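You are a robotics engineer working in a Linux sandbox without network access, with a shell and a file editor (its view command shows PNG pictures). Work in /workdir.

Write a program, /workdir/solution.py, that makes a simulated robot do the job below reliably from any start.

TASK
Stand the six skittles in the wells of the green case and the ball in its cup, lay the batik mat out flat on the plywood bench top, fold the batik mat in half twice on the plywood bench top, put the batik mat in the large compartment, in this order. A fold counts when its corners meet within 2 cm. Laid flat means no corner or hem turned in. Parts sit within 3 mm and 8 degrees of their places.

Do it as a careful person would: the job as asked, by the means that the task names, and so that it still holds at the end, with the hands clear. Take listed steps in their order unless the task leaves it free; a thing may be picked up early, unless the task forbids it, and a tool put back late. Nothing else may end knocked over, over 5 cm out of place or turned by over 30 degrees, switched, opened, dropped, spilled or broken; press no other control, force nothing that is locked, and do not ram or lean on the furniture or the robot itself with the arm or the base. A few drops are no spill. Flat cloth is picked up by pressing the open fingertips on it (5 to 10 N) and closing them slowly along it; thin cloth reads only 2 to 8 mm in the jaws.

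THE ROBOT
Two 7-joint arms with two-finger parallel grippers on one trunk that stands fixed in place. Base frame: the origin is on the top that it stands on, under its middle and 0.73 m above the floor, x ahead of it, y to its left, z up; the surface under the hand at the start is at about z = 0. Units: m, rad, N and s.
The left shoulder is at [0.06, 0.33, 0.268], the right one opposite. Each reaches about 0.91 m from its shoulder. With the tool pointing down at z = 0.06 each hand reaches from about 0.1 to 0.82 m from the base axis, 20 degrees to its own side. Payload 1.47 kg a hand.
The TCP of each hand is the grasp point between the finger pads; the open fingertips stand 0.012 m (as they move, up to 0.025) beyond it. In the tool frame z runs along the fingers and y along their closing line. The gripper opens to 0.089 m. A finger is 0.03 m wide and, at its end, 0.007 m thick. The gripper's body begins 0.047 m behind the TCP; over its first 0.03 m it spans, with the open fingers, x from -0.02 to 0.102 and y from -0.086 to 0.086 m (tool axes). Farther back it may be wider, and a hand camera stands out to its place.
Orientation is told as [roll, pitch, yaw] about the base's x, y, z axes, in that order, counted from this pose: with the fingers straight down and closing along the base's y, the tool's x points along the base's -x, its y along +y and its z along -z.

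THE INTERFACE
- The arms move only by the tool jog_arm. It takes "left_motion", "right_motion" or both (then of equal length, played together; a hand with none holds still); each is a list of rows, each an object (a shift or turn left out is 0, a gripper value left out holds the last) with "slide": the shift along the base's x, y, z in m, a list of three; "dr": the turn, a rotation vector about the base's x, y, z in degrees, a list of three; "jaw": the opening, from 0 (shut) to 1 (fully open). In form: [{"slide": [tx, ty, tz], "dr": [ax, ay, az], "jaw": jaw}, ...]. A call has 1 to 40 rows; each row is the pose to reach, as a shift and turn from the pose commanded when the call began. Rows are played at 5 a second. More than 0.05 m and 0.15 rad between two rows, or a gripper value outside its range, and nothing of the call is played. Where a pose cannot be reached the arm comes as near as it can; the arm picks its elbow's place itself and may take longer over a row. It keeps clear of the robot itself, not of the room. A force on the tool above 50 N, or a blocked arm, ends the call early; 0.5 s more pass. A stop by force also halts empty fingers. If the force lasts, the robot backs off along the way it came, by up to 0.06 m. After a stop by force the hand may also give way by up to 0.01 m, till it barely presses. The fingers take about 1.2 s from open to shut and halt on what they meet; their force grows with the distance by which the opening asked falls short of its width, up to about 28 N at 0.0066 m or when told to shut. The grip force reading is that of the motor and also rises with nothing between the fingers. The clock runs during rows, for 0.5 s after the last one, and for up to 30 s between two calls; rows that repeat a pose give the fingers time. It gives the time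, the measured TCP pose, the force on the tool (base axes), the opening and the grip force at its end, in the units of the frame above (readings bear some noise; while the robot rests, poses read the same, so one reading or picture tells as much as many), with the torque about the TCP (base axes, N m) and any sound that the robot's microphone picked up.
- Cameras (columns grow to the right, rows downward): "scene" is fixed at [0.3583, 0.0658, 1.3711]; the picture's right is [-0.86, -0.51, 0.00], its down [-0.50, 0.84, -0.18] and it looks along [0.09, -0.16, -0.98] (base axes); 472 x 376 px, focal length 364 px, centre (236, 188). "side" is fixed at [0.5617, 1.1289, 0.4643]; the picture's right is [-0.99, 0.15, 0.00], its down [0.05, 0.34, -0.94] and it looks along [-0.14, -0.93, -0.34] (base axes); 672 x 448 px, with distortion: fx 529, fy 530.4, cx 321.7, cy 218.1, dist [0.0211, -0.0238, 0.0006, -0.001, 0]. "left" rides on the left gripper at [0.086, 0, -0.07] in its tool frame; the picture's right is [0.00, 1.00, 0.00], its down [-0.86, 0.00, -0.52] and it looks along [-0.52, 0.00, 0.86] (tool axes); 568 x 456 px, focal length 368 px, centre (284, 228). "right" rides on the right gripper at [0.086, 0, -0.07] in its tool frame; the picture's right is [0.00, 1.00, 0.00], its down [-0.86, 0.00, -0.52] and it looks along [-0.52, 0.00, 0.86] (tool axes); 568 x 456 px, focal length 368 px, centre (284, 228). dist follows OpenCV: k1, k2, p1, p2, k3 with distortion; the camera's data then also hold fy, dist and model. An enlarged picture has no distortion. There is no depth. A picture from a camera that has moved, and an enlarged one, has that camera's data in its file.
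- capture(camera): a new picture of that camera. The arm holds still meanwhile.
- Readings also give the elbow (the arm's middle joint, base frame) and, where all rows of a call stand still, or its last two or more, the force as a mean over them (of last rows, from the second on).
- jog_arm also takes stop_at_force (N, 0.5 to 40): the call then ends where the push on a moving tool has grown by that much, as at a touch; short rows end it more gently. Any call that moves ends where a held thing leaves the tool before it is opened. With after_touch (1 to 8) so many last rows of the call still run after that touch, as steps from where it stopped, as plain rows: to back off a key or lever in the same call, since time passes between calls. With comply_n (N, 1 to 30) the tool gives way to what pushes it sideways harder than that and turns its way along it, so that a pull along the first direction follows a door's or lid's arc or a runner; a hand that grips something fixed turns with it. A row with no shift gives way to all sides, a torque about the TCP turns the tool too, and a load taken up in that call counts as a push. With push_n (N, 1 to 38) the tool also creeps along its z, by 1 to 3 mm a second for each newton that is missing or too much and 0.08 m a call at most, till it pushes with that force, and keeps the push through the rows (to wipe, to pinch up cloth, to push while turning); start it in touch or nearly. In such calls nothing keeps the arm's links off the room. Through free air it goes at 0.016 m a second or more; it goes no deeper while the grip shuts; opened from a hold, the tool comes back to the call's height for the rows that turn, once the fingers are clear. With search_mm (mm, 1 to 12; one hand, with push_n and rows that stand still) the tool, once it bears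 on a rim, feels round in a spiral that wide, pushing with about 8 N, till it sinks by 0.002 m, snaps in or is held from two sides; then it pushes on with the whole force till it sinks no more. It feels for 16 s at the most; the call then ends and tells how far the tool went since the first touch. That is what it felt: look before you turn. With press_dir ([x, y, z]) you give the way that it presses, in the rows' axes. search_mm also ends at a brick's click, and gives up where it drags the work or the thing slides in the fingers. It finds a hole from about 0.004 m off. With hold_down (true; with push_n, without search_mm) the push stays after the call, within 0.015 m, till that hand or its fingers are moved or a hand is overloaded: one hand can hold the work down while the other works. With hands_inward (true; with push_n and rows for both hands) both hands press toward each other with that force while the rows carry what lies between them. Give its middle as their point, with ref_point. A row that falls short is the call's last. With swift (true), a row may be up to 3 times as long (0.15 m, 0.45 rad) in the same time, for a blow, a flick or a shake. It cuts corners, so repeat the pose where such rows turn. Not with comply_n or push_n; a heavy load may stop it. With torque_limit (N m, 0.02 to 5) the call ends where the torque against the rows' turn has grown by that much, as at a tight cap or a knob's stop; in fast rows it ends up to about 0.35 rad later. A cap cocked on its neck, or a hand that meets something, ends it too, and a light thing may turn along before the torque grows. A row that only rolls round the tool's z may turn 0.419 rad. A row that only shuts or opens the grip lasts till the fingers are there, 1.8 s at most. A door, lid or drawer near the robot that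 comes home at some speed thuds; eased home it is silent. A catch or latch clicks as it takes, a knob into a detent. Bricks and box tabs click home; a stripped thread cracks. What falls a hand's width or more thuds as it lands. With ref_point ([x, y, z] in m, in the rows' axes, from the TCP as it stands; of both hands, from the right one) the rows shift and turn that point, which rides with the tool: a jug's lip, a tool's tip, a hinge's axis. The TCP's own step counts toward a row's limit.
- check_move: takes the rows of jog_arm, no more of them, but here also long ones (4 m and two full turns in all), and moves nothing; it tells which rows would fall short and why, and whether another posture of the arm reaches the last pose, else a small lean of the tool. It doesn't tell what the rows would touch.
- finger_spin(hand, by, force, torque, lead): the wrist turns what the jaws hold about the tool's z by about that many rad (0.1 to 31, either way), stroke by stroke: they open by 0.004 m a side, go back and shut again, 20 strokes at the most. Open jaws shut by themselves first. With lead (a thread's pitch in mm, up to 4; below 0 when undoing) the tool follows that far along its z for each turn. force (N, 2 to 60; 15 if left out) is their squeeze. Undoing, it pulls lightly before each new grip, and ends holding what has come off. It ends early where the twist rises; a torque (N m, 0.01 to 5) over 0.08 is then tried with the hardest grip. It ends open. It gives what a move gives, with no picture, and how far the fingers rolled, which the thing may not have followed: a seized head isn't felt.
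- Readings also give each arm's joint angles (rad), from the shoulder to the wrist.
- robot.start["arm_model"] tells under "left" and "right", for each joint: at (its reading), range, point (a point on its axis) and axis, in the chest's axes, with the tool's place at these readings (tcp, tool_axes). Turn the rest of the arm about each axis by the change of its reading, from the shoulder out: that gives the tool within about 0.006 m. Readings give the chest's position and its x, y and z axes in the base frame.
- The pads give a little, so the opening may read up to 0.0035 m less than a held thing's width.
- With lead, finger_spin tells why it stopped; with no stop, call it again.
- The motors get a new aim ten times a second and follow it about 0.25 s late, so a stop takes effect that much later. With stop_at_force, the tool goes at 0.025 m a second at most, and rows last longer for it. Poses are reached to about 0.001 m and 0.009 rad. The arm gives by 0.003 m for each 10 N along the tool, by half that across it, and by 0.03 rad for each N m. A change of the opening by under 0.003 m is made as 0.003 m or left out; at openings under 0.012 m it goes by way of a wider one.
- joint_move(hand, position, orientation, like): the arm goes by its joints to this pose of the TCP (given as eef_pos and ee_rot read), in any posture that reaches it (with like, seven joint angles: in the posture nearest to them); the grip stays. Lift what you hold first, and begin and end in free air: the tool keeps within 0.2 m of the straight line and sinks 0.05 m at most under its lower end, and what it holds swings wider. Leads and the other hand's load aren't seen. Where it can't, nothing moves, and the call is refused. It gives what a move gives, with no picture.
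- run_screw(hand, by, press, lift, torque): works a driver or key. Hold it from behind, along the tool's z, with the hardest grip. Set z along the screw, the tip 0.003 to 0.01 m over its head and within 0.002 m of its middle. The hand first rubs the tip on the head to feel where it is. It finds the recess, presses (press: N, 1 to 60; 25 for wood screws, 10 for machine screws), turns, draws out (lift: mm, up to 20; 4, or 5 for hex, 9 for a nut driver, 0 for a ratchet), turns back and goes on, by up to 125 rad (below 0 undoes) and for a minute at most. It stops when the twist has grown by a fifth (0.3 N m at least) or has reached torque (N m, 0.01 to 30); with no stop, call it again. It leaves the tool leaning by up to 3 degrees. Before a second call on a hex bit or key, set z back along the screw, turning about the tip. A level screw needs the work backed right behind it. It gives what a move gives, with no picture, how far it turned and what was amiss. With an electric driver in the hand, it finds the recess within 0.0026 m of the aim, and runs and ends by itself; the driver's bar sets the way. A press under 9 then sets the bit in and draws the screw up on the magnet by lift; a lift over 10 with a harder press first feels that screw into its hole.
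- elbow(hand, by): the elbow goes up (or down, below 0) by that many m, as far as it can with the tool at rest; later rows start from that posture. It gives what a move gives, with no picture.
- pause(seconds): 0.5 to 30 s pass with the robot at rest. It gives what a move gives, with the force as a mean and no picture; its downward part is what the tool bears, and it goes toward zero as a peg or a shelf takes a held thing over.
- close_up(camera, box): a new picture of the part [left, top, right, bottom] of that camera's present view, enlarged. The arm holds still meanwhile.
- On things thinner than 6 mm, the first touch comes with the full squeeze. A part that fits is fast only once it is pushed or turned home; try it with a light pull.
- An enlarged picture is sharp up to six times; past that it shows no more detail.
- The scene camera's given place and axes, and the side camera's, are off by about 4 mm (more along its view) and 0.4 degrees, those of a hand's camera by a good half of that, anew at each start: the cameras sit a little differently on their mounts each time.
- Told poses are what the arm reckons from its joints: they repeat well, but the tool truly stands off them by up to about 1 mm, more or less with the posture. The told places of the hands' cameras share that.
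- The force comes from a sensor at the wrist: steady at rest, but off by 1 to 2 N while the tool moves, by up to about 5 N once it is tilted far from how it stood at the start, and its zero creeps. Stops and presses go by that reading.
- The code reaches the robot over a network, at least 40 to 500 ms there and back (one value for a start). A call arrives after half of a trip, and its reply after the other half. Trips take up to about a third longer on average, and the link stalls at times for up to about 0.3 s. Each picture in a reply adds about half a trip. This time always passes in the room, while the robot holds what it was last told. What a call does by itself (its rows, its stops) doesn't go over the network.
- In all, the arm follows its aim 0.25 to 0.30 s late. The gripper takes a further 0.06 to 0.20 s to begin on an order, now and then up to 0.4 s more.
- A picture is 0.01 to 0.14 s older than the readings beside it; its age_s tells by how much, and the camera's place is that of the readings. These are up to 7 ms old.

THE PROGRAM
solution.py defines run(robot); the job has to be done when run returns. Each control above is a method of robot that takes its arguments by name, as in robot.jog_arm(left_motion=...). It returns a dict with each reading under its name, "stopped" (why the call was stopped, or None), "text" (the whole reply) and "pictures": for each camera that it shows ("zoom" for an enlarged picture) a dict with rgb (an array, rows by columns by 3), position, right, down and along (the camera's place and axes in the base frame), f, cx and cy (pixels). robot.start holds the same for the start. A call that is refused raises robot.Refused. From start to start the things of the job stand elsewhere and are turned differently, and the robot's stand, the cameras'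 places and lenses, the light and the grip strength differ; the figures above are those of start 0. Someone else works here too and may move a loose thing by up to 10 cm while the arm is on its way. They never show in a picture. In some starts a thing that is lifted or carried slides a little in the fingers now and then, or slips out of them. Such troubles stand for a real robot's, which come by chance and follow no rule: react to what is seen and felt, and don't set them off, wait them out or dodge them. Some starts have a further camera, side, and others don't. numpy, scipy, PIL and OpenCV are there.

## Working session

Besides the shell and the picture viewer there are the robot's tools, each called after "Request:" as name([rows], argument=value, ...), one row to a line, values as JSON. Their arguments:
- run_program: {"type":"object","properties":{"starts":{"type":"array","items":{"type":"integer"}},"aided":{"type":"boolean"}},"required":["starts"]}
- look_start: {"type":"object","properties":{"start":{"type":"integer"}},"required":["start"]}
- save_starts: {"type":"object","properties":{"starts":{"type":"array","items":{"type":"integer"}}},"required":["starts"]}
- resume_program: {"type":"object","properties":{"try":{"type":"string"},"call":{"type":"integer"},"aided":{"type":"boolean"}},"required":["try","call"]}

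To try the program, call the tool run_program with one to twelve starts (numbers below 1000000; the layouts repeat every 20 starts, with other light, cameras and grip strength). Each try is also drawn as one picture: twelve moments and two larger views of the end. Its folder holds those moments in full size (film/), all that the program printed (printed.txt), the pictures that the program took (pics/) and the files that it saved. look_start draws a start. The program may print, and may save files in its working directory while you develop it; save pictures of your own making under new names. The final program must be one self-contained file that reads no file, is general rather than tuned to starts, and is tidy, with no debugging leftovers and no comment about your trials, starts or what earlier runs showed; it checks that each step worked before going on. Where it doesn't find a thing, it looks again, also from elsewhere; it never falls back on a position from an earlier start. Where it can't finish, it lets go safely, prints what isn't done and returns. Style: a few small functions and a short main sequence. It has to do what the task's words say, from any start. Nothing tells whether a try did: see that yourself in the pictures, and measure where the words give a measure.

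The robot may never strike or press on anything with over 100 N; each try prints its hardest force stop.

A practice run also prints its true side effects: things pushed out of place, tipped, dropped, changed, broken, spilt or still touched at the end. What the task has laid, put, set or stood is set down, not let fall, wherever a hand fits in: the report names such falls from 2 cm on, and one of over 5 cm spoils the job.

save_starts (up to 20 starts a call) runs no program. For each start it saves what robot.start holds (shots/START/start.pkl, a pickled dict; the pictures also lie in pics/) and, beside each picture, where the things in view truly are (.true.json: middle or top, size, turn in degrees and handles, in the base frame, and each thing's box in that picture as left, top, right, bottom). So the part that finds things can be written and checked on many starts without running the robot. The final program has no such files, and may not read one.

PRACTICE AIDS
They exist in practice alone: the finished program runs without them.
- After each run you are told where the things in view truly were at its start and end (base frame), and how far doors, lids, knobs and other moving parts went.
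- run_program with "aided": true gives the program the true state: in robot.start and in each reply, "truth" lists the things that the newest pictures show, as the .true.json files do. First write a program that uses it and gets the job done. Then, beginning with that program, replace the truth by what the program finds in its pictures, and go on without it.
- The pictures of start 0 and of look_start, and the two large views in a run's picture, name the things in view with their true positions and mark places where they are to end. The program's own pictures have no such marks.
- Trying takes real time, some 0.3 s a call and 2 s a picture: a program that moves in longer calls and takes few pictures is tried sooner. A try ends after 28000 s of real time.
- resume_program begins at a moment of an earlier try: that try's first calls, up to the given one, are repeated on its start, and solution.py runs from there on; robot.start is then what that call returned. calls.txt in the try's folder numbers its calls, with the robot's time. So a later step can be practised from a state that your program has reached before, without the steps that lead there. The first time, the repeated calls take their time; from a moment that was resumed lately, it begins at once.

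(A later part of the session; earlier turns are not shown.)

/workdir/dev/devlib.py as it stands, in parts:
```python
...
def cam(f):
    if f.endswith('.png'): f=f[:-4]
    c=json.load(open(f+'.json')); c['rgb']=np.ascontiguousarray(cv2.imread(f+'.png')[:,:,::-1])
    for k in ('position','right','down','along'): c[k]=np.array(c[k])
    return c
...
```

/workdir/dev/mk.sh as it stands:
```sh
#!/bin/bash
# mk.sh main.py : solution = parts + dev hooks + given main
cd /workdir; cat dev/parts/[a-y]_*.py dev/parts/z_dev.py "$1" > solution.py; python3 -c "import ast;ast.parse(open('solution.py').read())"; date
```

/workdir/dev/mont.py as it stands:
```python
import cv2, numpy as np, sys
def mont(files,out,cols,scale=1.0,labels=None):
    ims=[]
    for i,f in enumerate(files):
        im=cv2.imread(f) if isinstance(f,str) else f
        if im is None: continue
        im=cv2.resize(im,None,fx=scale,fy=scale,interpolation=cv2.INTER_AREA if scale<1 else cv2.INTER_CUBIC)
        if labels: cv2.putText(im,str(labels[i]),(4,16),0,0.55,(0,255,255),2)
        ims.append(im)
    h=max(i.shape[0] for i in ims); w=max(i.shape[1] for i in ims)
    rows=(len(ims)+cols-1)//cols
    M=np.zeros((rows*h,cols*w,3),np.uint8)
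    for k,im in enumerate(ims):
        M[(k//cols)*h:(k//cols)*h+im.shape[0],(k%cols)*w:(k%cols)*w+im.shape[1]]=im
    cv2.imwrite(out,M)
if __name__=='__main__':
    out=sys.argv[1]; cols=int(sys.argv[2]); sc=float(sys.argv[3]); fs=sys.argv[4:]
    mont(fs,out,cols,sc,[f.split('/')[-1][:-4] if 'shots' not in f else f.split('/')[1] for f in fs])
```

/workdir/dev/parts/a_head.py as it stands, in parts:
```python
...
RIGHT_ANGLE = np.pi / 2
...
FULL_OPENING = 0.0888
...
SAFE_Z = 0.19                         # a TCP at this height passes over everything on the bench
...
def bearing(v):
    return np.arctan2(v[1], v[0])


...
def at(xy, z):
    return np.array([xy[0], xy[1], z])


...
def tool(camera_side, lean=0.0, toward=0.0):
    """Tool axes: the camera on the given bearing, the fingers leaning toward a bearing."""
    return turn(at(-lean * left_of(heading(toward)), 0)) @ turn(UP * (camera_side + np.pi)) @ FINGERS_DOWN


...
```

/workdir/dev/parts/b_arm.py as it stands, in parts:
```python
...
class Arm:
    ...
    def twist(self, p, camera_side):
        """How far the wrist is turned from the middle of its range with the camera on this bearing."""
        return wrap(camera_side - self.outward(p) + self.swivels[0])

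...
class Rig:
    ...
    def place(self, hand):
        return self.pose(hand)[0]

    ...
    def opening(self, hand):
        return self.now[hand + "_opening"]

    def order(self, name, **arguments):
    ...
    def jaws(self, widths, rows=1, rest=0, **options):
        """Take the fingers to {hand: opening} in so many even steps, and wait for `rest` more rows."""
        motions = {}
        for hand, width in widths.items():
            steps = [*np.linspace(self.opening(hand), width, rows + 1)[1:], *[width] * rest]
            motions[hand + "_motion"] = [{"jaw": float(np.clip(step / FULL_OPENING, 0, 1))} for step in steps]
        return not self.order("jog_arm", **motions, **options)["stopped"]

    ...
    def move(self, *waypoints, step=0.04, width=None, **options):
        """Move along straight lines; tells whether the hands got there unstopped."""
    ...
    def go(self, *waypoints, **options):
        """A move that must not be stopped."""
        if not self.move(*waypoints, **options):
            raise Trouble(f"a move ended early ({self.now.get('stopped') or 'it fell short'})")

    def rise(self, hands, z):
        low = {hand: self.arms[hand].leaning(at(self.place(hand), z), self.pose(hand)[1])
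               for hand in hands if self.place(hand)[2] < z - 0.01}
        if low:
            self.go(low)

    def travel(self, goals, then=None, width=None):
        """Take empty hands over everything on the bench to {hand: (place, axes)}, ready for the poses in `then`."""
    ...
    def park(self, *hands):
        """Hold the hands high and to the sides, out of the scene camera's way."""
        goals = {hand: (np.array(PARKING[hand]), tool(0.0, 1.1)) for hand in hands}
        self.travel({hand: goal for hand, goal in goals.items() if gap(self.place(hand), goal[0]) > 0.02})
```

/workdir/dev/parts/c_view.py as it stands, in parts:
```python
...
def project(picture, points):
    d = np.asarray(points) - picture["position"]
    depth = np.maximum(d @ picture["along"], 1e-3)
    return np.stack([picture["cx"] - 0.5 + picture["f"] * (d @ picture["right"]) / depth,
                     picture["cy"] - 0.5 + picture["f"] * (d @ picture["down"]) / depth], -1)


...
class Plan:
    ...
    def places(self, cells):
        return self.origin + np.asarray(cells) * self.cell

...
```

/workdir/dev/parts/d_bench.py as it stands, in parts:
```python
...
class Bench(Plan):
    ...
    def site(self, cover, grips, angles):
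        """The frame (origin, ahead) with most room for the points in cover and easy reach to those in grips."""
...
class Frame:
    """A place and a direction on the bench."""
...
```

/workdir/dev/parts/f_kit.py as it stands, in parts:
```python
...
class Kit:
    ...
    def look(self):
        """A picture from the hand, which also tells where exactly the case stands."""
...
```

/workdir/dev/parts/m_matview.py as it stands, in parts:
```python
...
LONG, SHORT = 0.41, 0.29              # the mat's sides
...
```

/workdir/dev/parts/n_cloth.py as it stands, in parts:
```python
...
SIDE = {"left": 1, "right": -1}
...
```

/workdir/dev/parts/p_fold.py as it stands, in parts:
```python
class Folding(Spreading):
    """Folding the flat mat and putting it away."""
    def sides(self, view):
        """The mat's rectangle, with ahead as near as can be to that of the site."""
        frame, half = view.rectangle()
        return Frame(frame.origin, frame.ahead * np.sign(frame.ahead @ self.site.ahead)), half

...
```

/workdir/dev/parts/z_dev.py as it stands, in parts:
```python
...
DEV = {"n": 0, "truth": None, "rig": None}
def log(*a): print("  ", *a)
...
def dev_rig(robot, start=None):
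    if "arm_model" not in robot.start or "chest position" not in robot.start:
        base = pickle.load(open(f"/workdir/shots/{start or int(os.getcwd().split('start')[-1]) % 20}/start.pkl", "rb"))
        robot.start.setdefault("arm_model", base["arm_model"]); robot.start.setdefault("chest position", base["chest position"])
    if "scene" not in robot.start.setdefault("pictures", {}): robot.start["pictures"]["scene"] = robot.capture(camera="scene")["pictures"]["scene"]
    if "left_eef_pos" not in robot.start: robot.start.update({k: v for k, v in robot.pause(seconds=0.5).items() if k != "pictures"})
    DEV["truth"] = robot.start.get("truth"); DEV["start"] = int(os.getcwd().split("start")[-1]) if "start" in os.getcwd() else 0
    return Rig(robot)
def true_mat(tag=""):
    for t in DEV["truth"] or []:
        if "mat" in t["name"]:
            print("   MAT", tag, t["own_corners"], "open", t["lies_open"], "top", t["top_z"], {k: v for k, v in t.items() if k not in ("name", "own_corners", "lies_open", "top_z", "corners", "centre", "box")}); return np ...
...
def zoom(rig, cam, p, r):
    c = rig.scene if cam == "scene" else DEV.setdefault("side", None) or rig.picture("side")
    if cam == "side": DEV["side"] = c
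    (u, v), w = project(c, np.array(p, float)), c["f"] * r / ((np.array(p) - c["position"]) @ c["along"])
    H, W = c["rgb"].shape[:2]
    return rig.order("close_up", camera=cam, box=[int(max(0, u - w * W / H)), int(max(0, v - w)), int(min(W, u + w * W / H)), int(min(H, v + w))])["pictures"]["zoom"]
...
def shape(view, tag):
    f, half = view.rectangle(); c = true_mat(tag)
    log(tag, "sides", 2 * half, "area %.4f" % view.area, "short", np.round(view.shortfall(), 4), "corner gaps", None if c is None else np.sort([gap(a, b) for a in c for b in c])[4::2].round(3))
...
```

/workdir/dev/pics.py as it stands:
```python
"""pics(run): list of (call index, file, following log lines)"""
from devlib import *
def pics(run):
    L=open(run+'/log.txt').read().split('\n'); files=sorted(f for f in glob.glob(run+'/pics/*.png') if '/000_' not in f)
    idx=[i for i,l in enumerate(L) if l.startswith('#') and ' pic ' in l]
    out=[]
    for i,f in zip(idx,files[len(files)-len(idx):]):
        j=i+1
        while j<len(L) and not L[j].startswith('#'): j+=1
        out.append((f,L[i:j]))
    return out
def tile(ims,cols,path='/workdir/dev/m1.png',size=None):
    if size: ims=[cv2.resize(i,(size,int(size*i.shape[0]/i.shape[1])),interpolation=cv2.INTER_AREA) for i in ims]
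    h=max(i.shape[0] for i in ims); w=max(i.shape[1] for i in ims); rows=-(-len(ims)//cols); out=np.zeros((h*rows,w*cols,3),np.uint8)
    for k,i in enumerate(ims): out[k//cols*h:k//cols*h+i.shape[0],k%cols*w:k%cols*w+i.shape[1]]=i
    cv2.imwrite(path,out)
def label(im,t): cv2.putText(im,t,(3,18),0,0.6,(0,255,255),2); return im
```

View /workdir/dev/m1.png

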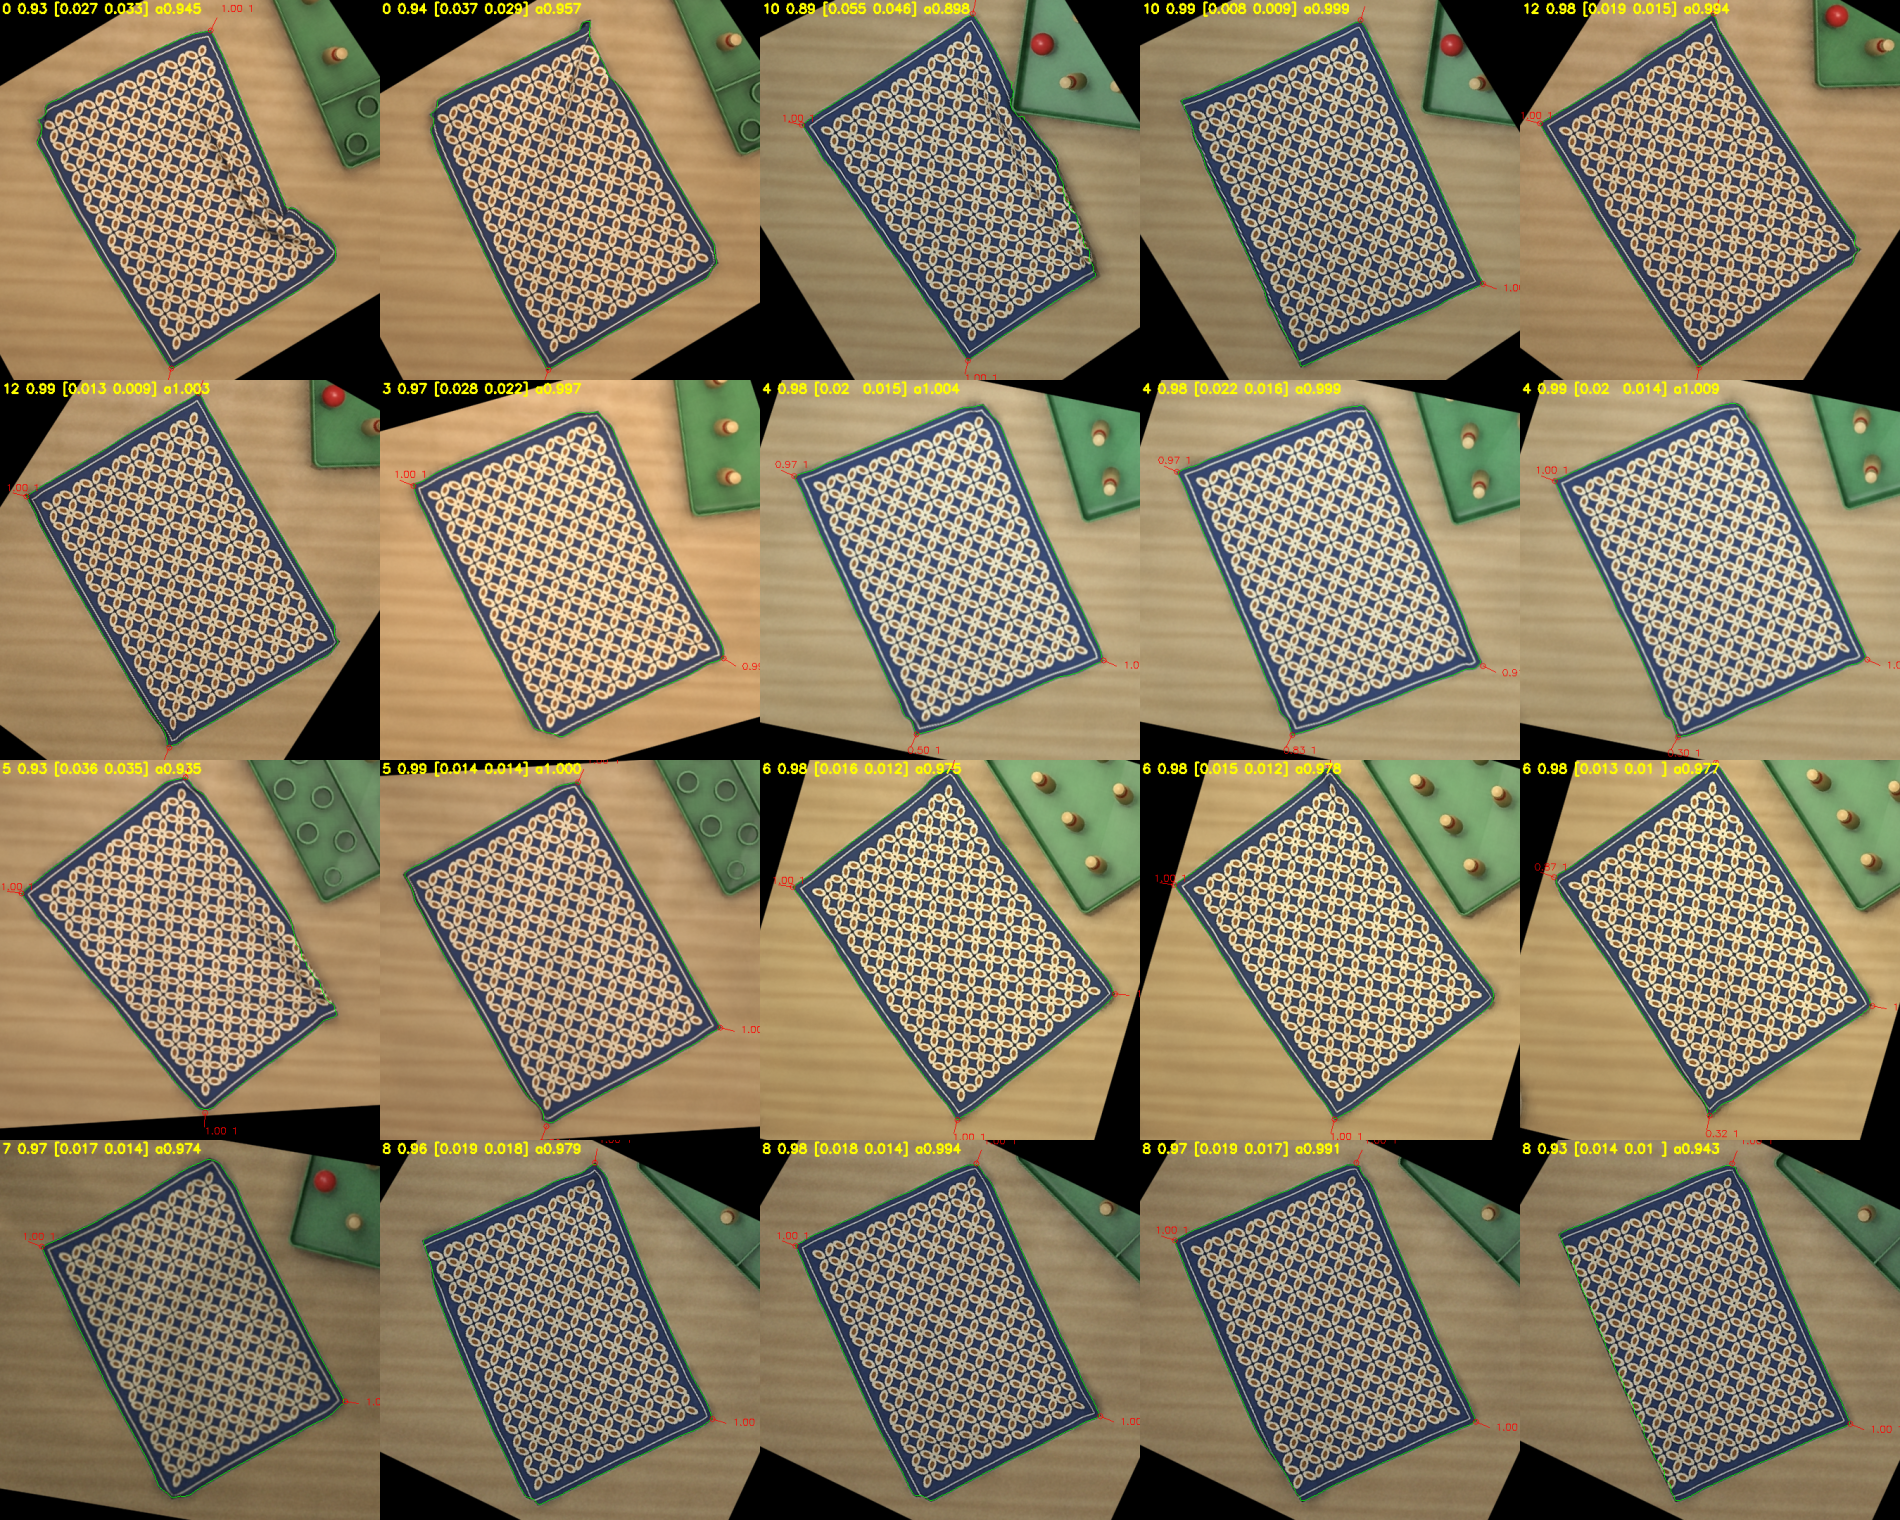

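```bash
cd /workdir; cat > dev/t.py <<'E'
from pics import *
ims=[]
for s in (4,6,8,9):
    run=f'/workdir/runs/017_start{s}'; k=0; row=[]
    for f,L in pics(run):
        if any(l.startswith('   look') for l in L): k+=1
        t=[l for l in L if l.startswith('   take')]
        if t and k>1:
            import re
            p=np.array([float(x) for x in re.findall(r'-?\d+\.\d*',t[0].split('->')[1].split(']')[0])])
            pic=cam(f); u,v=project(pic,at(p,0)).astype(int); im=cv2.imread(f); im=cv2.copyMakeBorder(im,100,100,100,100,0)[v:v+200,u:u+200]
            row.append(label(cv2.resize(im,(230,230)),f"{s} {k} {t[0].split()[1][0]}"))
    ims+=(row+[np.zeros((230,230,3),np.uint8)]*8)[:8]
tile(ims,8)
E
cd dev; python3 t.py; cd ..; grep -n -E "^   (take|span|MAT|look)" runs/017_start4/log.txt | cut -c1-200 | sed -n 14,44p
```

```text
83:   span 0.38686743207460617
84:   MAT  [[0.236, 0.075, 0.003], [0.485, -0.223, 0.001], [0.485, -0.261, 0.255], [0.315, 0.087, 0.247]] open 0.23 top 0.257 {}
87:   MAT laid [[0.182, 0.056, 0.01], [0.35, -0.316, 0.001], [0.604, -0.197, 0.025], [0.442, 0.137, 0.016]] open 0.97 top 0.026 {}
95:   MAT  [[0.182, 0.056, 0.01], [0.35, -0.316, 0.001], [0.617, -0.209, 0.007], [0.447, 0.156, 0.001]] open 0.98 top 0.017 {}
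96:   MAT look [[0.182, 0.056, 0.01], [0.35, -0.316, 0.001], [0.617, -0.209, 0.007], [0.447, 0.156, 0.001]] open 0.98 top 0.017 {}
97:   look sides [0.298 0.418] area 0.1194 short [0.02  0.015] corner gaps [0.283 0.288 0.403 0.408 0.482 0.509]
102:   take left [0.446 0.156] -> [0.441 0.158] -98 0.83 True
104:   take right [ 0.616 -0.207] -> [ 0.618 -0.212] 159 1.0 True
112:   span 0.3853318829269127
113:   MAT  [[0.261, 0.09, 0.002], [0.439, -0.278, 0.001], [0.487, -0.273, 0.244], [0.318, 0.088, 0.249]] open 0.22 top 0.263 {}
116:   MAT laid [[0.2, 0.066, 0.009], [0.36, -0.312, 0.001], [0.609, -0.213, 0.015], [0.443, 0.141, 0.018]] open 0.93 top 0.032 {}
124:   MAT  [[0.2, 0.066, 0.009], [0.36, -0.312, 0.001], [0.631, -0.207, 0.004], [0.465, 0.156, 0.001]] open 0.98 top 0.014 {}
125:   MAT look [[0.2, 0.066, 0.009], [0.36, -0.312, 0.001], [0.631, -0.207, 0.004], [0.465, 0.156, 0.001]] open 0.98 top 0.014 {}
126:   look sides [0.292 0.423] area 0.1188 short [0.022 0.017] corner gaps [0.28  0.291 0.399 0.411 0.48  0.51 ]
131:   take left [0.197 0.065] -> [0.201 0.067] -26 1.0 True
133:   take right [ 0.36  -0.309] -> [ 0.36  -0.316] 60 1.0 True
141:   take left [0.201 0.067] -> [0.195 0.05 ] -23 1.0 True
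149:   span 0.38138125281665325
150:   MAT  [[0.311, 0.101, 0.255], [0.484, -0.269, 0.249], [0.559, -0.247, 0.001], [0.389, 0.115, 0.001]] open 0.28 top 0.258 {}
153:   MAT laid [[0.191, 0.04, 0.025], [0.361, -0.323, 0.02], [0.62, -0.222, 0.002], [0.439, 0.138, 0.001]] open 0.97 top 0.028 {}
161:   MAT  [[0.177, 0.033, 0.005], [0.352, -0.333, 0.009], [0.62, -0.222, 0.002], [0.439, 0.138, 0.001]] open 0.99 top 0.014 {}
162:   MAT look [[0.177, 0.033, 0.005], [0.352, -0.333, 0.009], [0.62, -0.222, 0.002], [0.439, 0.138, 0.001]] open 0.99 top 0.014 {}
163:   look sides [0.297 0.42 ] area 0.1200 short [0.02  0.014] corner gaps [0.282 0.29  0.403 0.406 0.479 0.511]
167:   take right [ 0.62  -0.223] -> [ 0.619 -0.227] 160 1.0 True
178:   MAT  [[0.334, 0.155, 0.003], [0.332, -0.136, 0.001], [0.37, -0.286, 0.075], [0.325, -0.009, 0.001]] open 0.41 top 0.085 {}
181:   MAT  [[0.334, 0.155, 0.003], [0.332, -0.136, 0.001], [0.37, -0.286, 0.075], [0.325, -0.009, 0.001]] open 0.41 top 0.085 {}
186:   take left [0.365 0.159] -> [0.375 0.158] -127 0.0 False
196:   span 0.46682993691493263
197:   MAT  [[0.273, 0.12, 0.227], [0.45, -0.144, 0.053], [0.497, -0.299, 0.245], [0.353, 0.015, 0.075]] open 0.15 top 0.259 {}
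202:   MAT  [[0.187, 0.033, 0.001], [0.509, -0.139, 0.001], [0.374, -0.34, 0.02], [0.399, 0.049, 0.001]] open 0.49 top 0.035 {}
209:   take left [0.397 0.046] -> [0.398 0.049] -133 1.0 True
```

View /workdir/dev/m1.png

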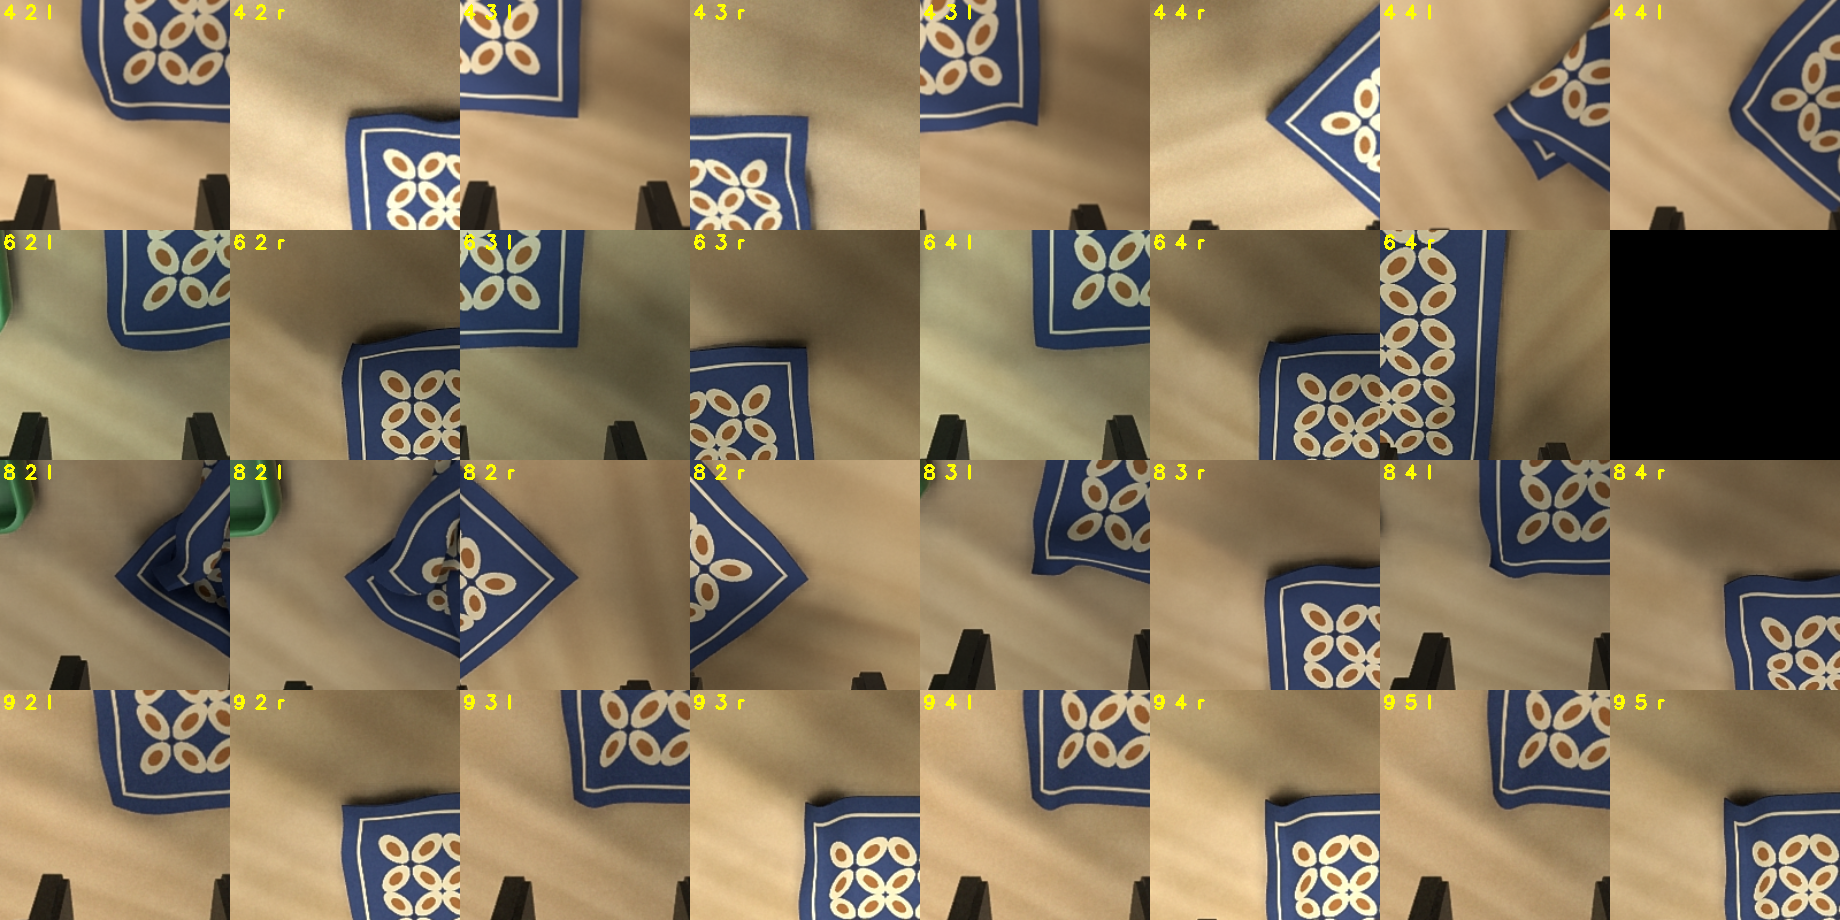

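```bash
cd /workdir; sed -n 165,178p runs/016_start11/calls.txt | cut -c1-150; grep -E "fold1|call" runs/016_start11/log.txt | cut -c1-220; cat dev/main_x6.py; ls runs | tr '\n' ' ' | cut -c1-900
```

```text
165 322.7 s close_up
166 324.3 s jog_arm
167 326.3 s jog_arm
168 327.9 s jog_arm
169 330.5 s joint_move
170 333.4 s joint_move
171 333.6 s close_up
172 334.1 s close_up
173 336.9 s joint_move
174 338.1 s jog_arm
175 338.4 s capture
176 340.2 s jog_arm
177 341.6 s jog_arm
178 350.9 s jog_arm
   MAT fold1 [[0.638, -0.188, 0.005], [0.453, 0.184, 0.007], [0.446, 0.182, 0.009], [0.635, -0.181, 0.004]] open 0.51 top 0.015 {}
   fold1 sides [0.148 0.417] area 0.0591 short [0.006 0.007] corner gaps [0.008 0.008 0.408 0.409 0.415 0.417]
   call 26
   call 43
Traceback (most recent call last):
def trial(rig, spots, cam, tilt, d, gapo, f=7, lift=0.03, zoomh=None):
    w = d + gapo
    ax = lambda h: tool(bearing(spots[h].inward) + cam * np.pi / 2, np.radians(tilt), bearing(spots[h].inward))
    rig.travel({h: (at(s.tip, 0.1), ax(h)) for h, s in spots.items()}, width=w) if any(gap(rig.place(h)[:2], s.tip) > 0.1 for h, s in spots.items()) else rig.go({h: (at(s.tip, 0.1), ax(h)) for h, s in spots.items()}, width=w)
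    for h in spots: spots[h] = MatView(rig.picture(h), spots[h].tip, 0.1).match_side(spots[h])
    P = lambda z, k=0: {h: (at(s.tip + (d - w / 2 + k - 0.024 * np.sin(np.radians(tilt))) * s.inward, z), ax(h)) for h, s in spots.items()}
    rig.go(P(0.055), P(0.029), step=0.025)
    rig.jaws(dict.fromkeys(spots, w), rest=2, push_n=f); t = rig.now["clock"]
    mom = [round(float(np.array(rig.now[h + "_moment"])[:2] @ left_of(s.inward) / max(rig.now[h + "_ft_force"][2], 1) * -1000)) for h, s in spots.items()]
    rows = [{"jaw": x / FULL_OPENING} for x in [*np.arange(w - 0.005, 0.0125, -0.005), 0, 0]]
    r = rig.order("jog_arm", **{h + "_motion": rows for h in spots}, push_n=f); t = rig.now["clock"] - t; o1 = [rig.opening(h) for h in spots]
    rig.move(P(0.03 + lift, lift))
    print("RES", (tilt, d, gapo, f), "lever", mom, bool(r["stopped"]), round(t, 1), o1, [rig.opening(h) for h in spots]); true_mat()
    for h in spots: rig.order("close_up", camera=h, box=[134, 150, 434, 391])
    rig.move(P(0.035)); rig.jaws(dict.fromkeys(spots, w + 0.005)); rig.move(P(0.1))
def work(robot):
    rig = dev_rig(robot)
    for a, b, way in (((0.392, -0.313), (0.2, 0.052), -1), ((0.642, -0.183), (0.462, 0.187), 1)):
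        a, b = np.array(a), np.array(b); along = unit(b - a); inward = way * left_of(along)
        for s in (0.05, 0.085, 0.12) if way < 0 else (0.07, 0.11):
            trial(rig, {"right": Spot(a + s * along, inward), "left": Spot(a + (s + 0.245) * along, inward)}, way, 5, 0.02, 0.005)
002_start0 003_start0 004_start0 005_start0 006_start0 007_start1 007_start2 007_start3 008_start1 008_start2 008_start3 009_start0 009_start1 009_start10 009_start11 009_start2 009_start3 009_start4 009_start5 009_start6 009_start7 009_start8 009_start9 010_start11 011_start11 012_start7 013_start11 014_start11 015_start11 016_start11 017_start0 017_start1 017_start10 017_start12 017_start2 017_start3 017_start4 017_start5 017_start6 017_start7 017_start8 017_start9 018_start11 019_start0 019_start1 019_start2 019_start3 019_start5 019_start7 020_start10 020_start13 020_start14 020_start15 020_start16 020_start17 020_start18 020_start4 020_start5 020_start6 020_start8 020_start9 
```

```bash
cd /workdir; cat > dev/main_x7.py <<'E'
def trial(rig, hand, place, across, w, f=7, creep=0.0, tag=""):
    ax = min((tool(bearing(across) + c * RIGHT_ANGLE) for c in (1, -1)), key=lambda a: abs(rig.arms[hand].twist(place, bearing(a[:, 0]))))
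    rig.travel({hand: (at(place, 0.1), ax)}, {hand: [(at(place, 0.02), ax)]}, w)
    rig.go({hand: (at(place, 0.05), ax)}, {hand: (at(place, 0.031), ax)}, step=0.025)
    rig.jaws({hand: w}, rest=3, push_n=f)
    n = int(1 + w / 0.006)
    for _ in range(3):
        w0 = rig.opening(hand)
        rows = [{"jaw": w0 * (1 - t) / FULL_OPENING, "slide": at(creep * t * w0 / 2 * across, 0).tolist()} for t in [*np.arange(1, n + 1) / n, 1, 1]]
        r = rig.order("jog_arm", **{hand + "_motion": rows}, push_n=f)
        if not r["stopped"]: break
    o1 = rig.opening(hand)
    rig.move({hand: (at(rig.place(hand), 0.065), None)})
    print("RES", tag, (w, f, creep), _, o1, rig.opening(hand)); true_mat()
    rig.order("close_up", camera=hand, box=[84, 110, 484, 431]); zoom(rig, "side", at(place, 0.02), 0.06)
    rig.move({hand: (at(rig.place(hand), 0.035), None)}); rig.jaws({hand: w + 0.005}, rows=4); rig.move({hand: (at(rig.place(hand), 0.1), None)})
def work(robot):
    rig = dev_rig(robot); DEV["start"] = 11
    F = Frame((0.5455, -0.002), (0.895, 0.445))
    trial(rig, "right", F(-0.07, -0.206 + 0.034 - 0.0215), F.left, 0.043, creep=1, tag="end, inner stays")
    trial(rig, "left", F(-0.07, 0.206 - 0.034 + 0.0215), -F.left, 0.043, creep=-1, tag="end, outer stays")
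    trial(rig, "right", F(-0.014, 0.0), F.left, 0.04, tag="open side")
    trial(rig, "right", F(-0.014, -0.11), F.left, 0.07, tag="open side wide")
    trial(rig, "right", F(-0.014, 0.1), F.left, 0.04, 15, tag="open side hard")
    trial(rig, "right", F(-0.13, 0.0), F.left, 0.04, tag="crease side")
    return "".join(l for l in open("log.txt") if l.startswith("RES"))
E
dev/mk.sh dev/main_x7.py
```

```text
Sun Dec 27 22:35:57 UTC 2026
```

Request:
resume_program(try="016_start11", call=172, aided=true)

```text
start 11: the program ran to its end; ended at 347 s after 9 calls; force stops 0; side effects: game mat is still touched; picture: runs/021_start11/film.png
truly, at the start (base frame, m): green game case middle [0.716, 0.14, 0.012], turned 112.0 degrees; red ball middle [0.631, 0.219, 0.02], turned 112.0 degrees; wooden skittle middle [0.745, 0.055, 0.041], turned 112.0 degrees; wooden skittle middle [0.715, 0.116, 0.041], turned 112.0 degrees; wooden skittle middle [0.694, 0.181, 0.041], turned 112.0 degrees; wooden skittle middle [0.659, 0.026, 0.041], turned 112.0 degrees; wooden skittle middle [0.639, 0.091, 0.041], turned 112.0 degrees; wooden skittle middle [0.609, 0.152, 0.041], turned 112.0 degrees; batik mat middle [0.422, 0.143, 0.022], its own corners [[0.476, 0.079, 0.001], [0.336, 0.08, 0.002], [0.38, 0.086, 0.047], [0.533, 0.174, 0.022]], 20% lying open; plywood bench top top [0.546, -0.058, 0.0], turned -180.0 degrees; large compartment top [0.671, 0.122, 0.004], turned 112.0 degrees
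truly, at the end (base frame, m): green game case middle [0.716, 0.14, 0.012], turned 112.0 degrees; red ball middle [0.631, 0.219, 0.02], turned 112.0 degrees; wooden skittle middle [0.745, 0.055, 0.041], turned 112.0 degrees; wooden skittle middle [0.715, 0.116, 0.041], turned 112.0 degrees; wooden skittle middle [0.694, 0.181, 0.041], turned 112.0 degrees; wooden skittle middle [0.659, 0.026, 0.041], turned 112.0 degrees; wooden skittle middle [0.639, 0.091, 0.041], turned 112.0 degrees; wooden skittle middle [0.609, 0.152, 0.041], turned 112.0 degrees; batik mat middle [0.483, -0.031, 0.007], its own corners [[0.626, -0.188, 0.034], [0.454, 0.183, 0.007], [0.446, 0.181, 0.009], [0.626, -0.182, 0.032]], 49% lying open; plywood bench top top [0.546, -0.058, 0.0], turned -180.0 degrees; large compartment top [0.671, 0.122, 0.004], turned 112.0 degrees; teal t-shirt middle [0.895, -0.201, 0.032], its own corners (two of the hem, then the upper outer ends) [[0.891, -0.122, 0.001], [0.899, -0.194, 0.001], [0.797, -0.25, 0.001], [0.972, -0.146, 0.001]], the middle of its top edge [0.873, -0.285, 0.005], 20% lying open
KeyError('side')
```

```bash
cd /workdir; sed -i 's/or rig.picture("side")/or rig.order("capture", camera="side")["pictures"]["side"]/' dev/parts/z_dev.py; dev/mk.sh dev/main_x7.py
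```

```text
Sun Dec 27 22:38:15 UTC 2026
```

Request:
resume_program(try="016_start11", call=172, aided=true)

```text
start 11: the program ran to its end; ended at 463 s after 72 calls; force stops 0; side effects: none; picture: runs/022_start11/film.png
truly, at the start (base frame, m): green game case middle [0.716, 0.14, 0.012], turned 112.0 degrees; red ball middle [0.631, 0.219, 0.02], turned 112.0 degrees; wooden skittle middle [0.745, 0.055, 0.041], turned 112.0 degrees; wooden skittle middle [0.715, 0.116, 0.041], turned 112.0 degrees; wooden skittle middle [0.694, 0.181, 0.041], turned 112.0 degrees; wooden skittle middle [0.659, 0.026, 0.041], turned 112.0 degrees; wooden skittle middle [0.639, 0.091, 0.041], turned 112.0 degrees; wooden skittle middle [0.609, 0.152, 0.041], turned 112.0 degrees; batik mat middle [0.422, 0.143, 0.022], its own corners [[0.476, 0.079, 0.001], [0.336, 0.08, 0.002], [0.38, 0.086, 0.047], [0.533, 0.174, 0.022]], 20% lying open; plywood bench top top [0.546, -0.058, 0.0], turned -180.0 degrees; large compartment top [0.671, 0.122, 0.004], turned 112.0 degrees
truly, at the end (base frame, m): green game case middle [0.716, 0.14, 0.012], turned 112.0 degrees; red ball middle [0.631, 0.219, 0.02], turned 112.0 degrees; wooden skittle middle [0.745, 0.055, 0.041], turned 112.0 degrees; wooden skittle middle [0.715, 0.116, 0.041], turned 112.0 degrees; wooden skittle middle [0.694, 0.181, 0.041], turned 112.0 degrees; wooden skittle middle [0.659, 0.026, 0.041], turned 112.0 degrees; wooden skittle middle [0.639, 0.091, 0.041], turned 112.0 degrees; wooden skittle middle [0.609, 0.152, 0.041], turned 112.0 degrees; batik mat middle [0.483, -0.008, 0.006], its own corners [[0.612, -0.152, 0.016], [0.477, 0.192, 0.005], [0.48, 0.185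, 0.007], [0.617, -0.127, 0.006]], 45% lying open; plywood bench top top [0.546, -0.058, 0.0], turned -180.0 degrees; large compartment top [0.671, 0.122, 0.004], turned 112.0 degrees
RES end, inner stays (0.043, 7, 1) 0 0.0067 0.0065
RES end, outer stays (0.043, 7, -1) 0 0.0043 0.0024
RES open side (0.04, 7, 0.0) 0 0.0024 0.0024
RES open side wide (0.07, 7, 0.0) 0 0.0059 0.0041
RES open side hard (0.04, 15, 0.0) 0 0.0067 0.0032
RES crease side (0.04, 7, 0.0) 0 0.0019 0.0019
```

```bash
cd /workdir; R=$(ls -d runs/* | tail -1); grep -E "^RES|MAT" $R/log.txt | cut -c1-150; python3 dev/mont.py dev/m1.png 4 0.7 $(ls $R/pics/*zoom.png | grep -v /000_ | tail -12)
```

```text
RES end, inner stays (0.043, 7, 1) 0 0.0067 0.0065
   MAT  [[0.627, -0.189, 0.028], [0.454, 0.183, 0.007], [0.446, 0.18, 0.009], [0.625, -0.183, 0.029]] open 0.48 top 0.051 {}
RES end, outer stays (0.043, 7, -1) 0 0.0043 0.0024
   MAT  [[0.62, -0.156, 0.003], [0.441, 0.21, 0.007], [0.426, 0.207, 0.041], [0.618, -0.151, 0.004]] open 0.5 top 0.052 {}
RES open side (0.04, 7, 0.0) 0 0.0024 0.0024
   MAT  [[0.625, -0.145, 0.003], [0.447, 0.212, 0.004], [0.449, 0.207, 0.006], [0.624, -0.111, 0.001]] open 0.49 top 0.049 {}
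RES open side wide (0.07, 7, 0.0) 0 0.0059 0.0041
   MAT  [[0.609, -0.108, 0.012], [0.459, 0.201, 0.004], [0.461, 0.196, 0.007], [0.614, -0.093, 0.041]] open 0.45 top 0.064 {}
RES open side hard (0.04, 15, 0.0) 0 0.0067 0.0032
   MAT  [[0.624, -0.149, 0.006], [0.495, 0.187, 0.004], [0.497, 0.178, 0.007], [0.631, -0.114, 0.001]] open 0.46 top 0.045 {}
RES crease side (0.04, 7, 0.0) 0 0.0019 0.0019
   MAT  [[0.606, -0.155, 0.017], [0.477, 0.192, 0.005], [0.48, 0.184, 0.007], [0.613, -0.128, 0.006]] open 0.44 top 0.052 {}
```

View /workdir/dev/m1.png

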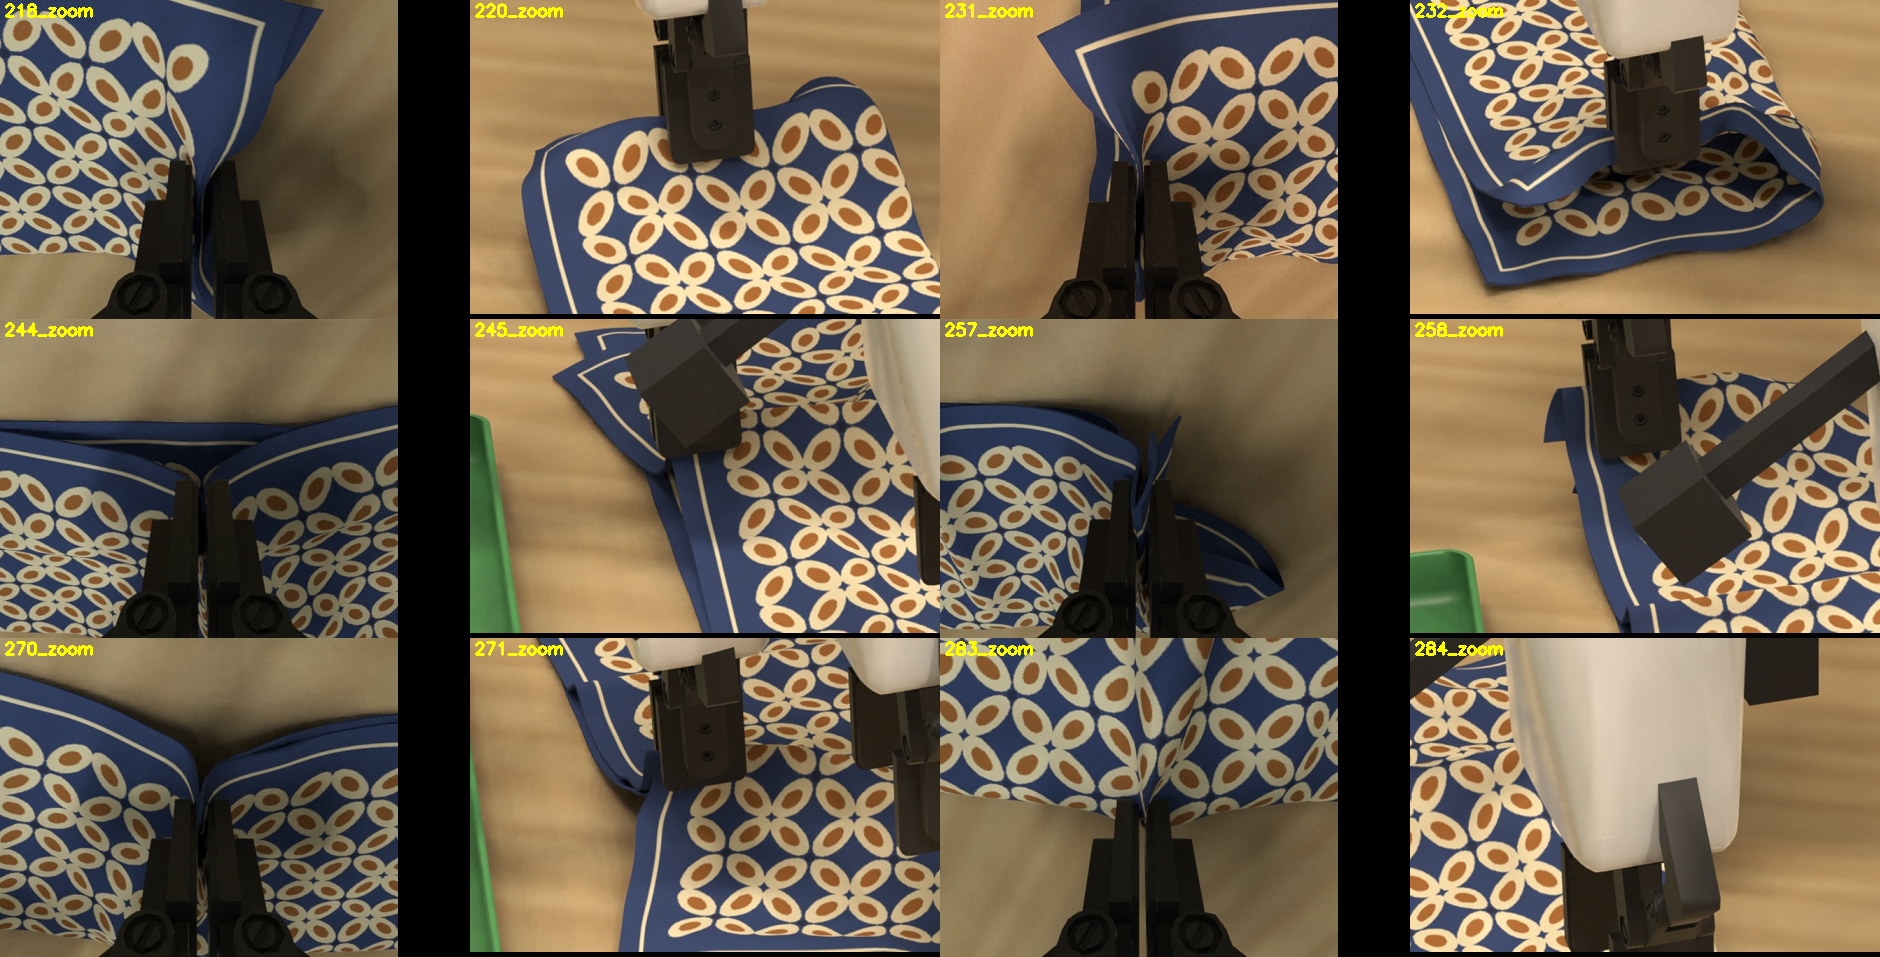

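```bash
cd /workdir; cat > dev/main_x8.py <<'E'
def ridge(rig, places, across, w, f):
    P = {}
    for h, p in places.items():
        P[h] = (p, min((tool(bearing(across) + c * RIGHT_ANGLE) for c in (1, -1)), key=lambda a: abs(rig.arms[h].twist(p, bearing(a[:, 0])))))
    pose = lambda z, d=0: {h: (at(p + d * across, z), a) for h, (p, a) in P.items()}
    rig.travel(pose(0.1), {h: [pose(0.02)[h], pose(0.25)[h]] for h in P}, w)
    rig.go(pose(0.05), pose(0.03), step=0.025)
    rig.jaws(dict.fromkeys(P, w), rest=3, push_n=f)
    for _ in range(3):
        if rig.jaws(dict.fromkeys(P, 0), rows=int(1 + w / 0.006), rest=2, push_n=f): break
    o1 = [rig.opening(h) for h in P]
    rig.move(pose(0.06)); print("RES pinch", (w, f), _, o1, [rig.opening(h) for h in P])
    return pose
def drape(rig, pose, L, end):
    top = L + 0.005
    rig.go(pose(top + 0.03), step=0.02); rig.go(pose(top + 0.03, end - L - 0.05), step=0.03); true_mat("hang")
    zoom(rig, "side", np.mean([p[0] for p in pose(L / 2, end - L - 0.05).values()], 0), 0.15)
    rig.go(pose(top + 0.01, end - L - 0.05), pose(top - 0.015, end - L + 0.01), pose(0.045, end - 0.01), pose(0.036, end), step=0.025); true_mat("down")
    hands = list(pose(0)); rig.jaws(dict.fromkeys(hands, 0.03), rows=3); rig.rise(hands, SAFE_Z); rig.park(*hands)
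def true_frame():
    c = true_mat()[:, :2]; m = c.mean(0); return c, m
def work(robot):
    rig = dev_rig(robot); DEV["start"] = 11
    mat = Folding(rig)
    view = mat.look(mat.site.origin); shape(view, "flat"); F, (short, long) = mat.sides(view)
    off = true_frame()[1] - F.origin; log("off", off)
    F = Frame(F.origin + off, F.ahead)
    pose = ridge(rig, {h: F(0, s * (long - 0.024)) for h, s in SIDE.items()}, F.ahead, 0.04, 7)
    drape(rig, pose, SHORT / 2, 0.07)
    view = mat.look(view.middle); shape(view, "RES fold1"); zoom(rig, "side", at(view.middle, 0), 0.12); log("call", DEV["n"])
    F, (short, long) = mat.sides(view); F = Frame(F.origin + off, F.ahead)
    pose = ridge(rig, {"right": F.origin}, F.left, 0.04, 15)
    drape(rig, pose, LONG / 2, 0.1)
    view = mat.look(view.middle); shape(view, "RES fold2"); zoom(rig, "side", at(view.middle, 0), 0.1); log("call", DEV["n"])
    return "".join(l for l in open("log.txt") if "RES" in l)
E
dev/mk.sh dev/main_x8.py
```

```text
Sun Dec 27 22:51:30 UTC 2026
```

Request:
resume_program(try="015_start11", call=145, aided=true)

```text
start 11: the program ran to its end; ended at 371 s after 36 calls; force stops 0; side effects: none; picture: runs/023_start11/film.png
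truly, at the start (base frame, m): green game case middle [0.716, 0.14, 0.012], turned 112.0 degrees; red ball middle [0.631, 0.219, 0.02], turned 112.0 degrees; wooden skittle middle [0.745, 0.055, 0.041], turned 112.0 degrees; wooden skittle middle [0.715, 0.116, 0.041], turned 112.0 degrees; wooden skittle middle [0.694, 0.181, 0.041], turned 112.0 degrees; wooden skittle middle [0.659, 0.026, 0.041], turned 112.0 degrees; wooden skittle middle [0.639, 0.091, 0.041], turned 112.0 degrees; wooden skittle middle [0.609, 0.152, 0.041], turned 112.0 degrees; batik mat middle [0.422, 0.143, 0.022], its own corners [[0.476, 0.079, 0.001], [0.336, 0.08, 0.002], [0.38, 0.086, 0.047], [0.533, 0.174, 0.022]], 20% lying open; plywood bench top top [0.546, -0.058, 0.0], turned -180.0 degrees; large compartment top [0.671, 0.122, 0.004], turned 112.0 degrees
truly, at the end (base frame, m): green game case middle [0.716, 0.14, 0.012], turned 112.0 degrees; red ball middle [0.631, 0.219, 0.02], turned 112.0 degrees; wooden skittle middle [0.745, 0.055, 0.041], turned 112.0 degrees; wooden skittle middle [0.715, 0.116, 0.041], turned 112.0 degrees; wooden skittle middle [0.694, 0.181, 0.041], turned 112.0 degrees; wooden skittle middle [0.659, 0.026, 0.041], turned 112.0 degrees; wooden skittle middle [0.639, 0.091, 0.041], turned 112.0 degrees; wooden skittle middle [0.609, 0.152, 0.041], turned 112.0 degrees; batik mat middle [0.426, -0.047, 0.005], its own corners [[0.41, -0.175, 0.004], [0.424, -0.16, 0.001], [0.395, -0.155, 0.003], [0.416, -0.174, 0.013]], 27% lying open; plywood bench top top [0.546, -0.058, 0.0], turned -180.0 degrees; large compartment top [0.671, 0.122, 0.004], turned 112.0 degrees
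RES pinch (0.04, 7) 0 [0.0051, 0.0024] [0.0024, 0.0024]
   MAT RES fold1 [[0.472, -0.275, 0.002], [0.28, 0.096, 0.001], [0.274, 0.089, 0.003], [0.466, -0.275, 0.014]] open 0.51 top 0.015 {}
   RES fold1 sides [0.148 0.415] area 0.0592 short [0.007 0.007] corner gaps [0.009 0.013 0.412 0.414 0.415 0.418]
RES pinch (0.04, 15) 0 [0.0051] [0.0027]
   MAT RES fold2 [[0.41, -0.175, 0.004], [0.424, -0.16, 0.001], [0.395, -0.155, 0.003], [0.416, -0.174, 0.013]] open 0.27 top 0.024 {}
   RES fold2 sides [0.153 0.21 ] area 0.0302 short [0.012 0.012] corner gaps [0.011 0.02  0.021 0.025 0.029 0.03 ]
```

```bash
cd /workdir; R=$(ls -d runs/* | tail -1); grep -E "MAT (hang|down)|off|call" $R/log.txt | cut -c1-150; python3 dev/mont.py dev/m1.png 4 0.7 $(ls $R/pics/*zoom.png | grep -v /000_ | tail -7)
```

```text
   off [-0.008  0.002]
   MAT hang [[0.411, -0.304, 0.026], [0.231, 0.069, 0.024], [0.223, 0.062, 0.021], [0.399, -0.31, 0.027]] open 0.12 top 0.169 {}
   MAT down [[0.472, -0.275, 0.001], [0.28, 0.096, 0.001], [0.274, 0.089, 0.003], [0.467, -0.274, 0.015]] open 0.49 top 0.026 {}
   call 20
   MAT hang [[0.46, -0.254, 0.024], [0.468, -0.239, 0.02], [0.445, -0.239, 0.027], [0.477, -0.269, 0.028]] open 0.08 top 0.23 {}
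   MAT down [[0.41, -0.175, 0.004], [0.424, -0.16, 0.001], [0.395, -0.155, 0.003], [0.416, -0.173, 0.013]] open 0.25 top 0.035 {}
   call 35
```

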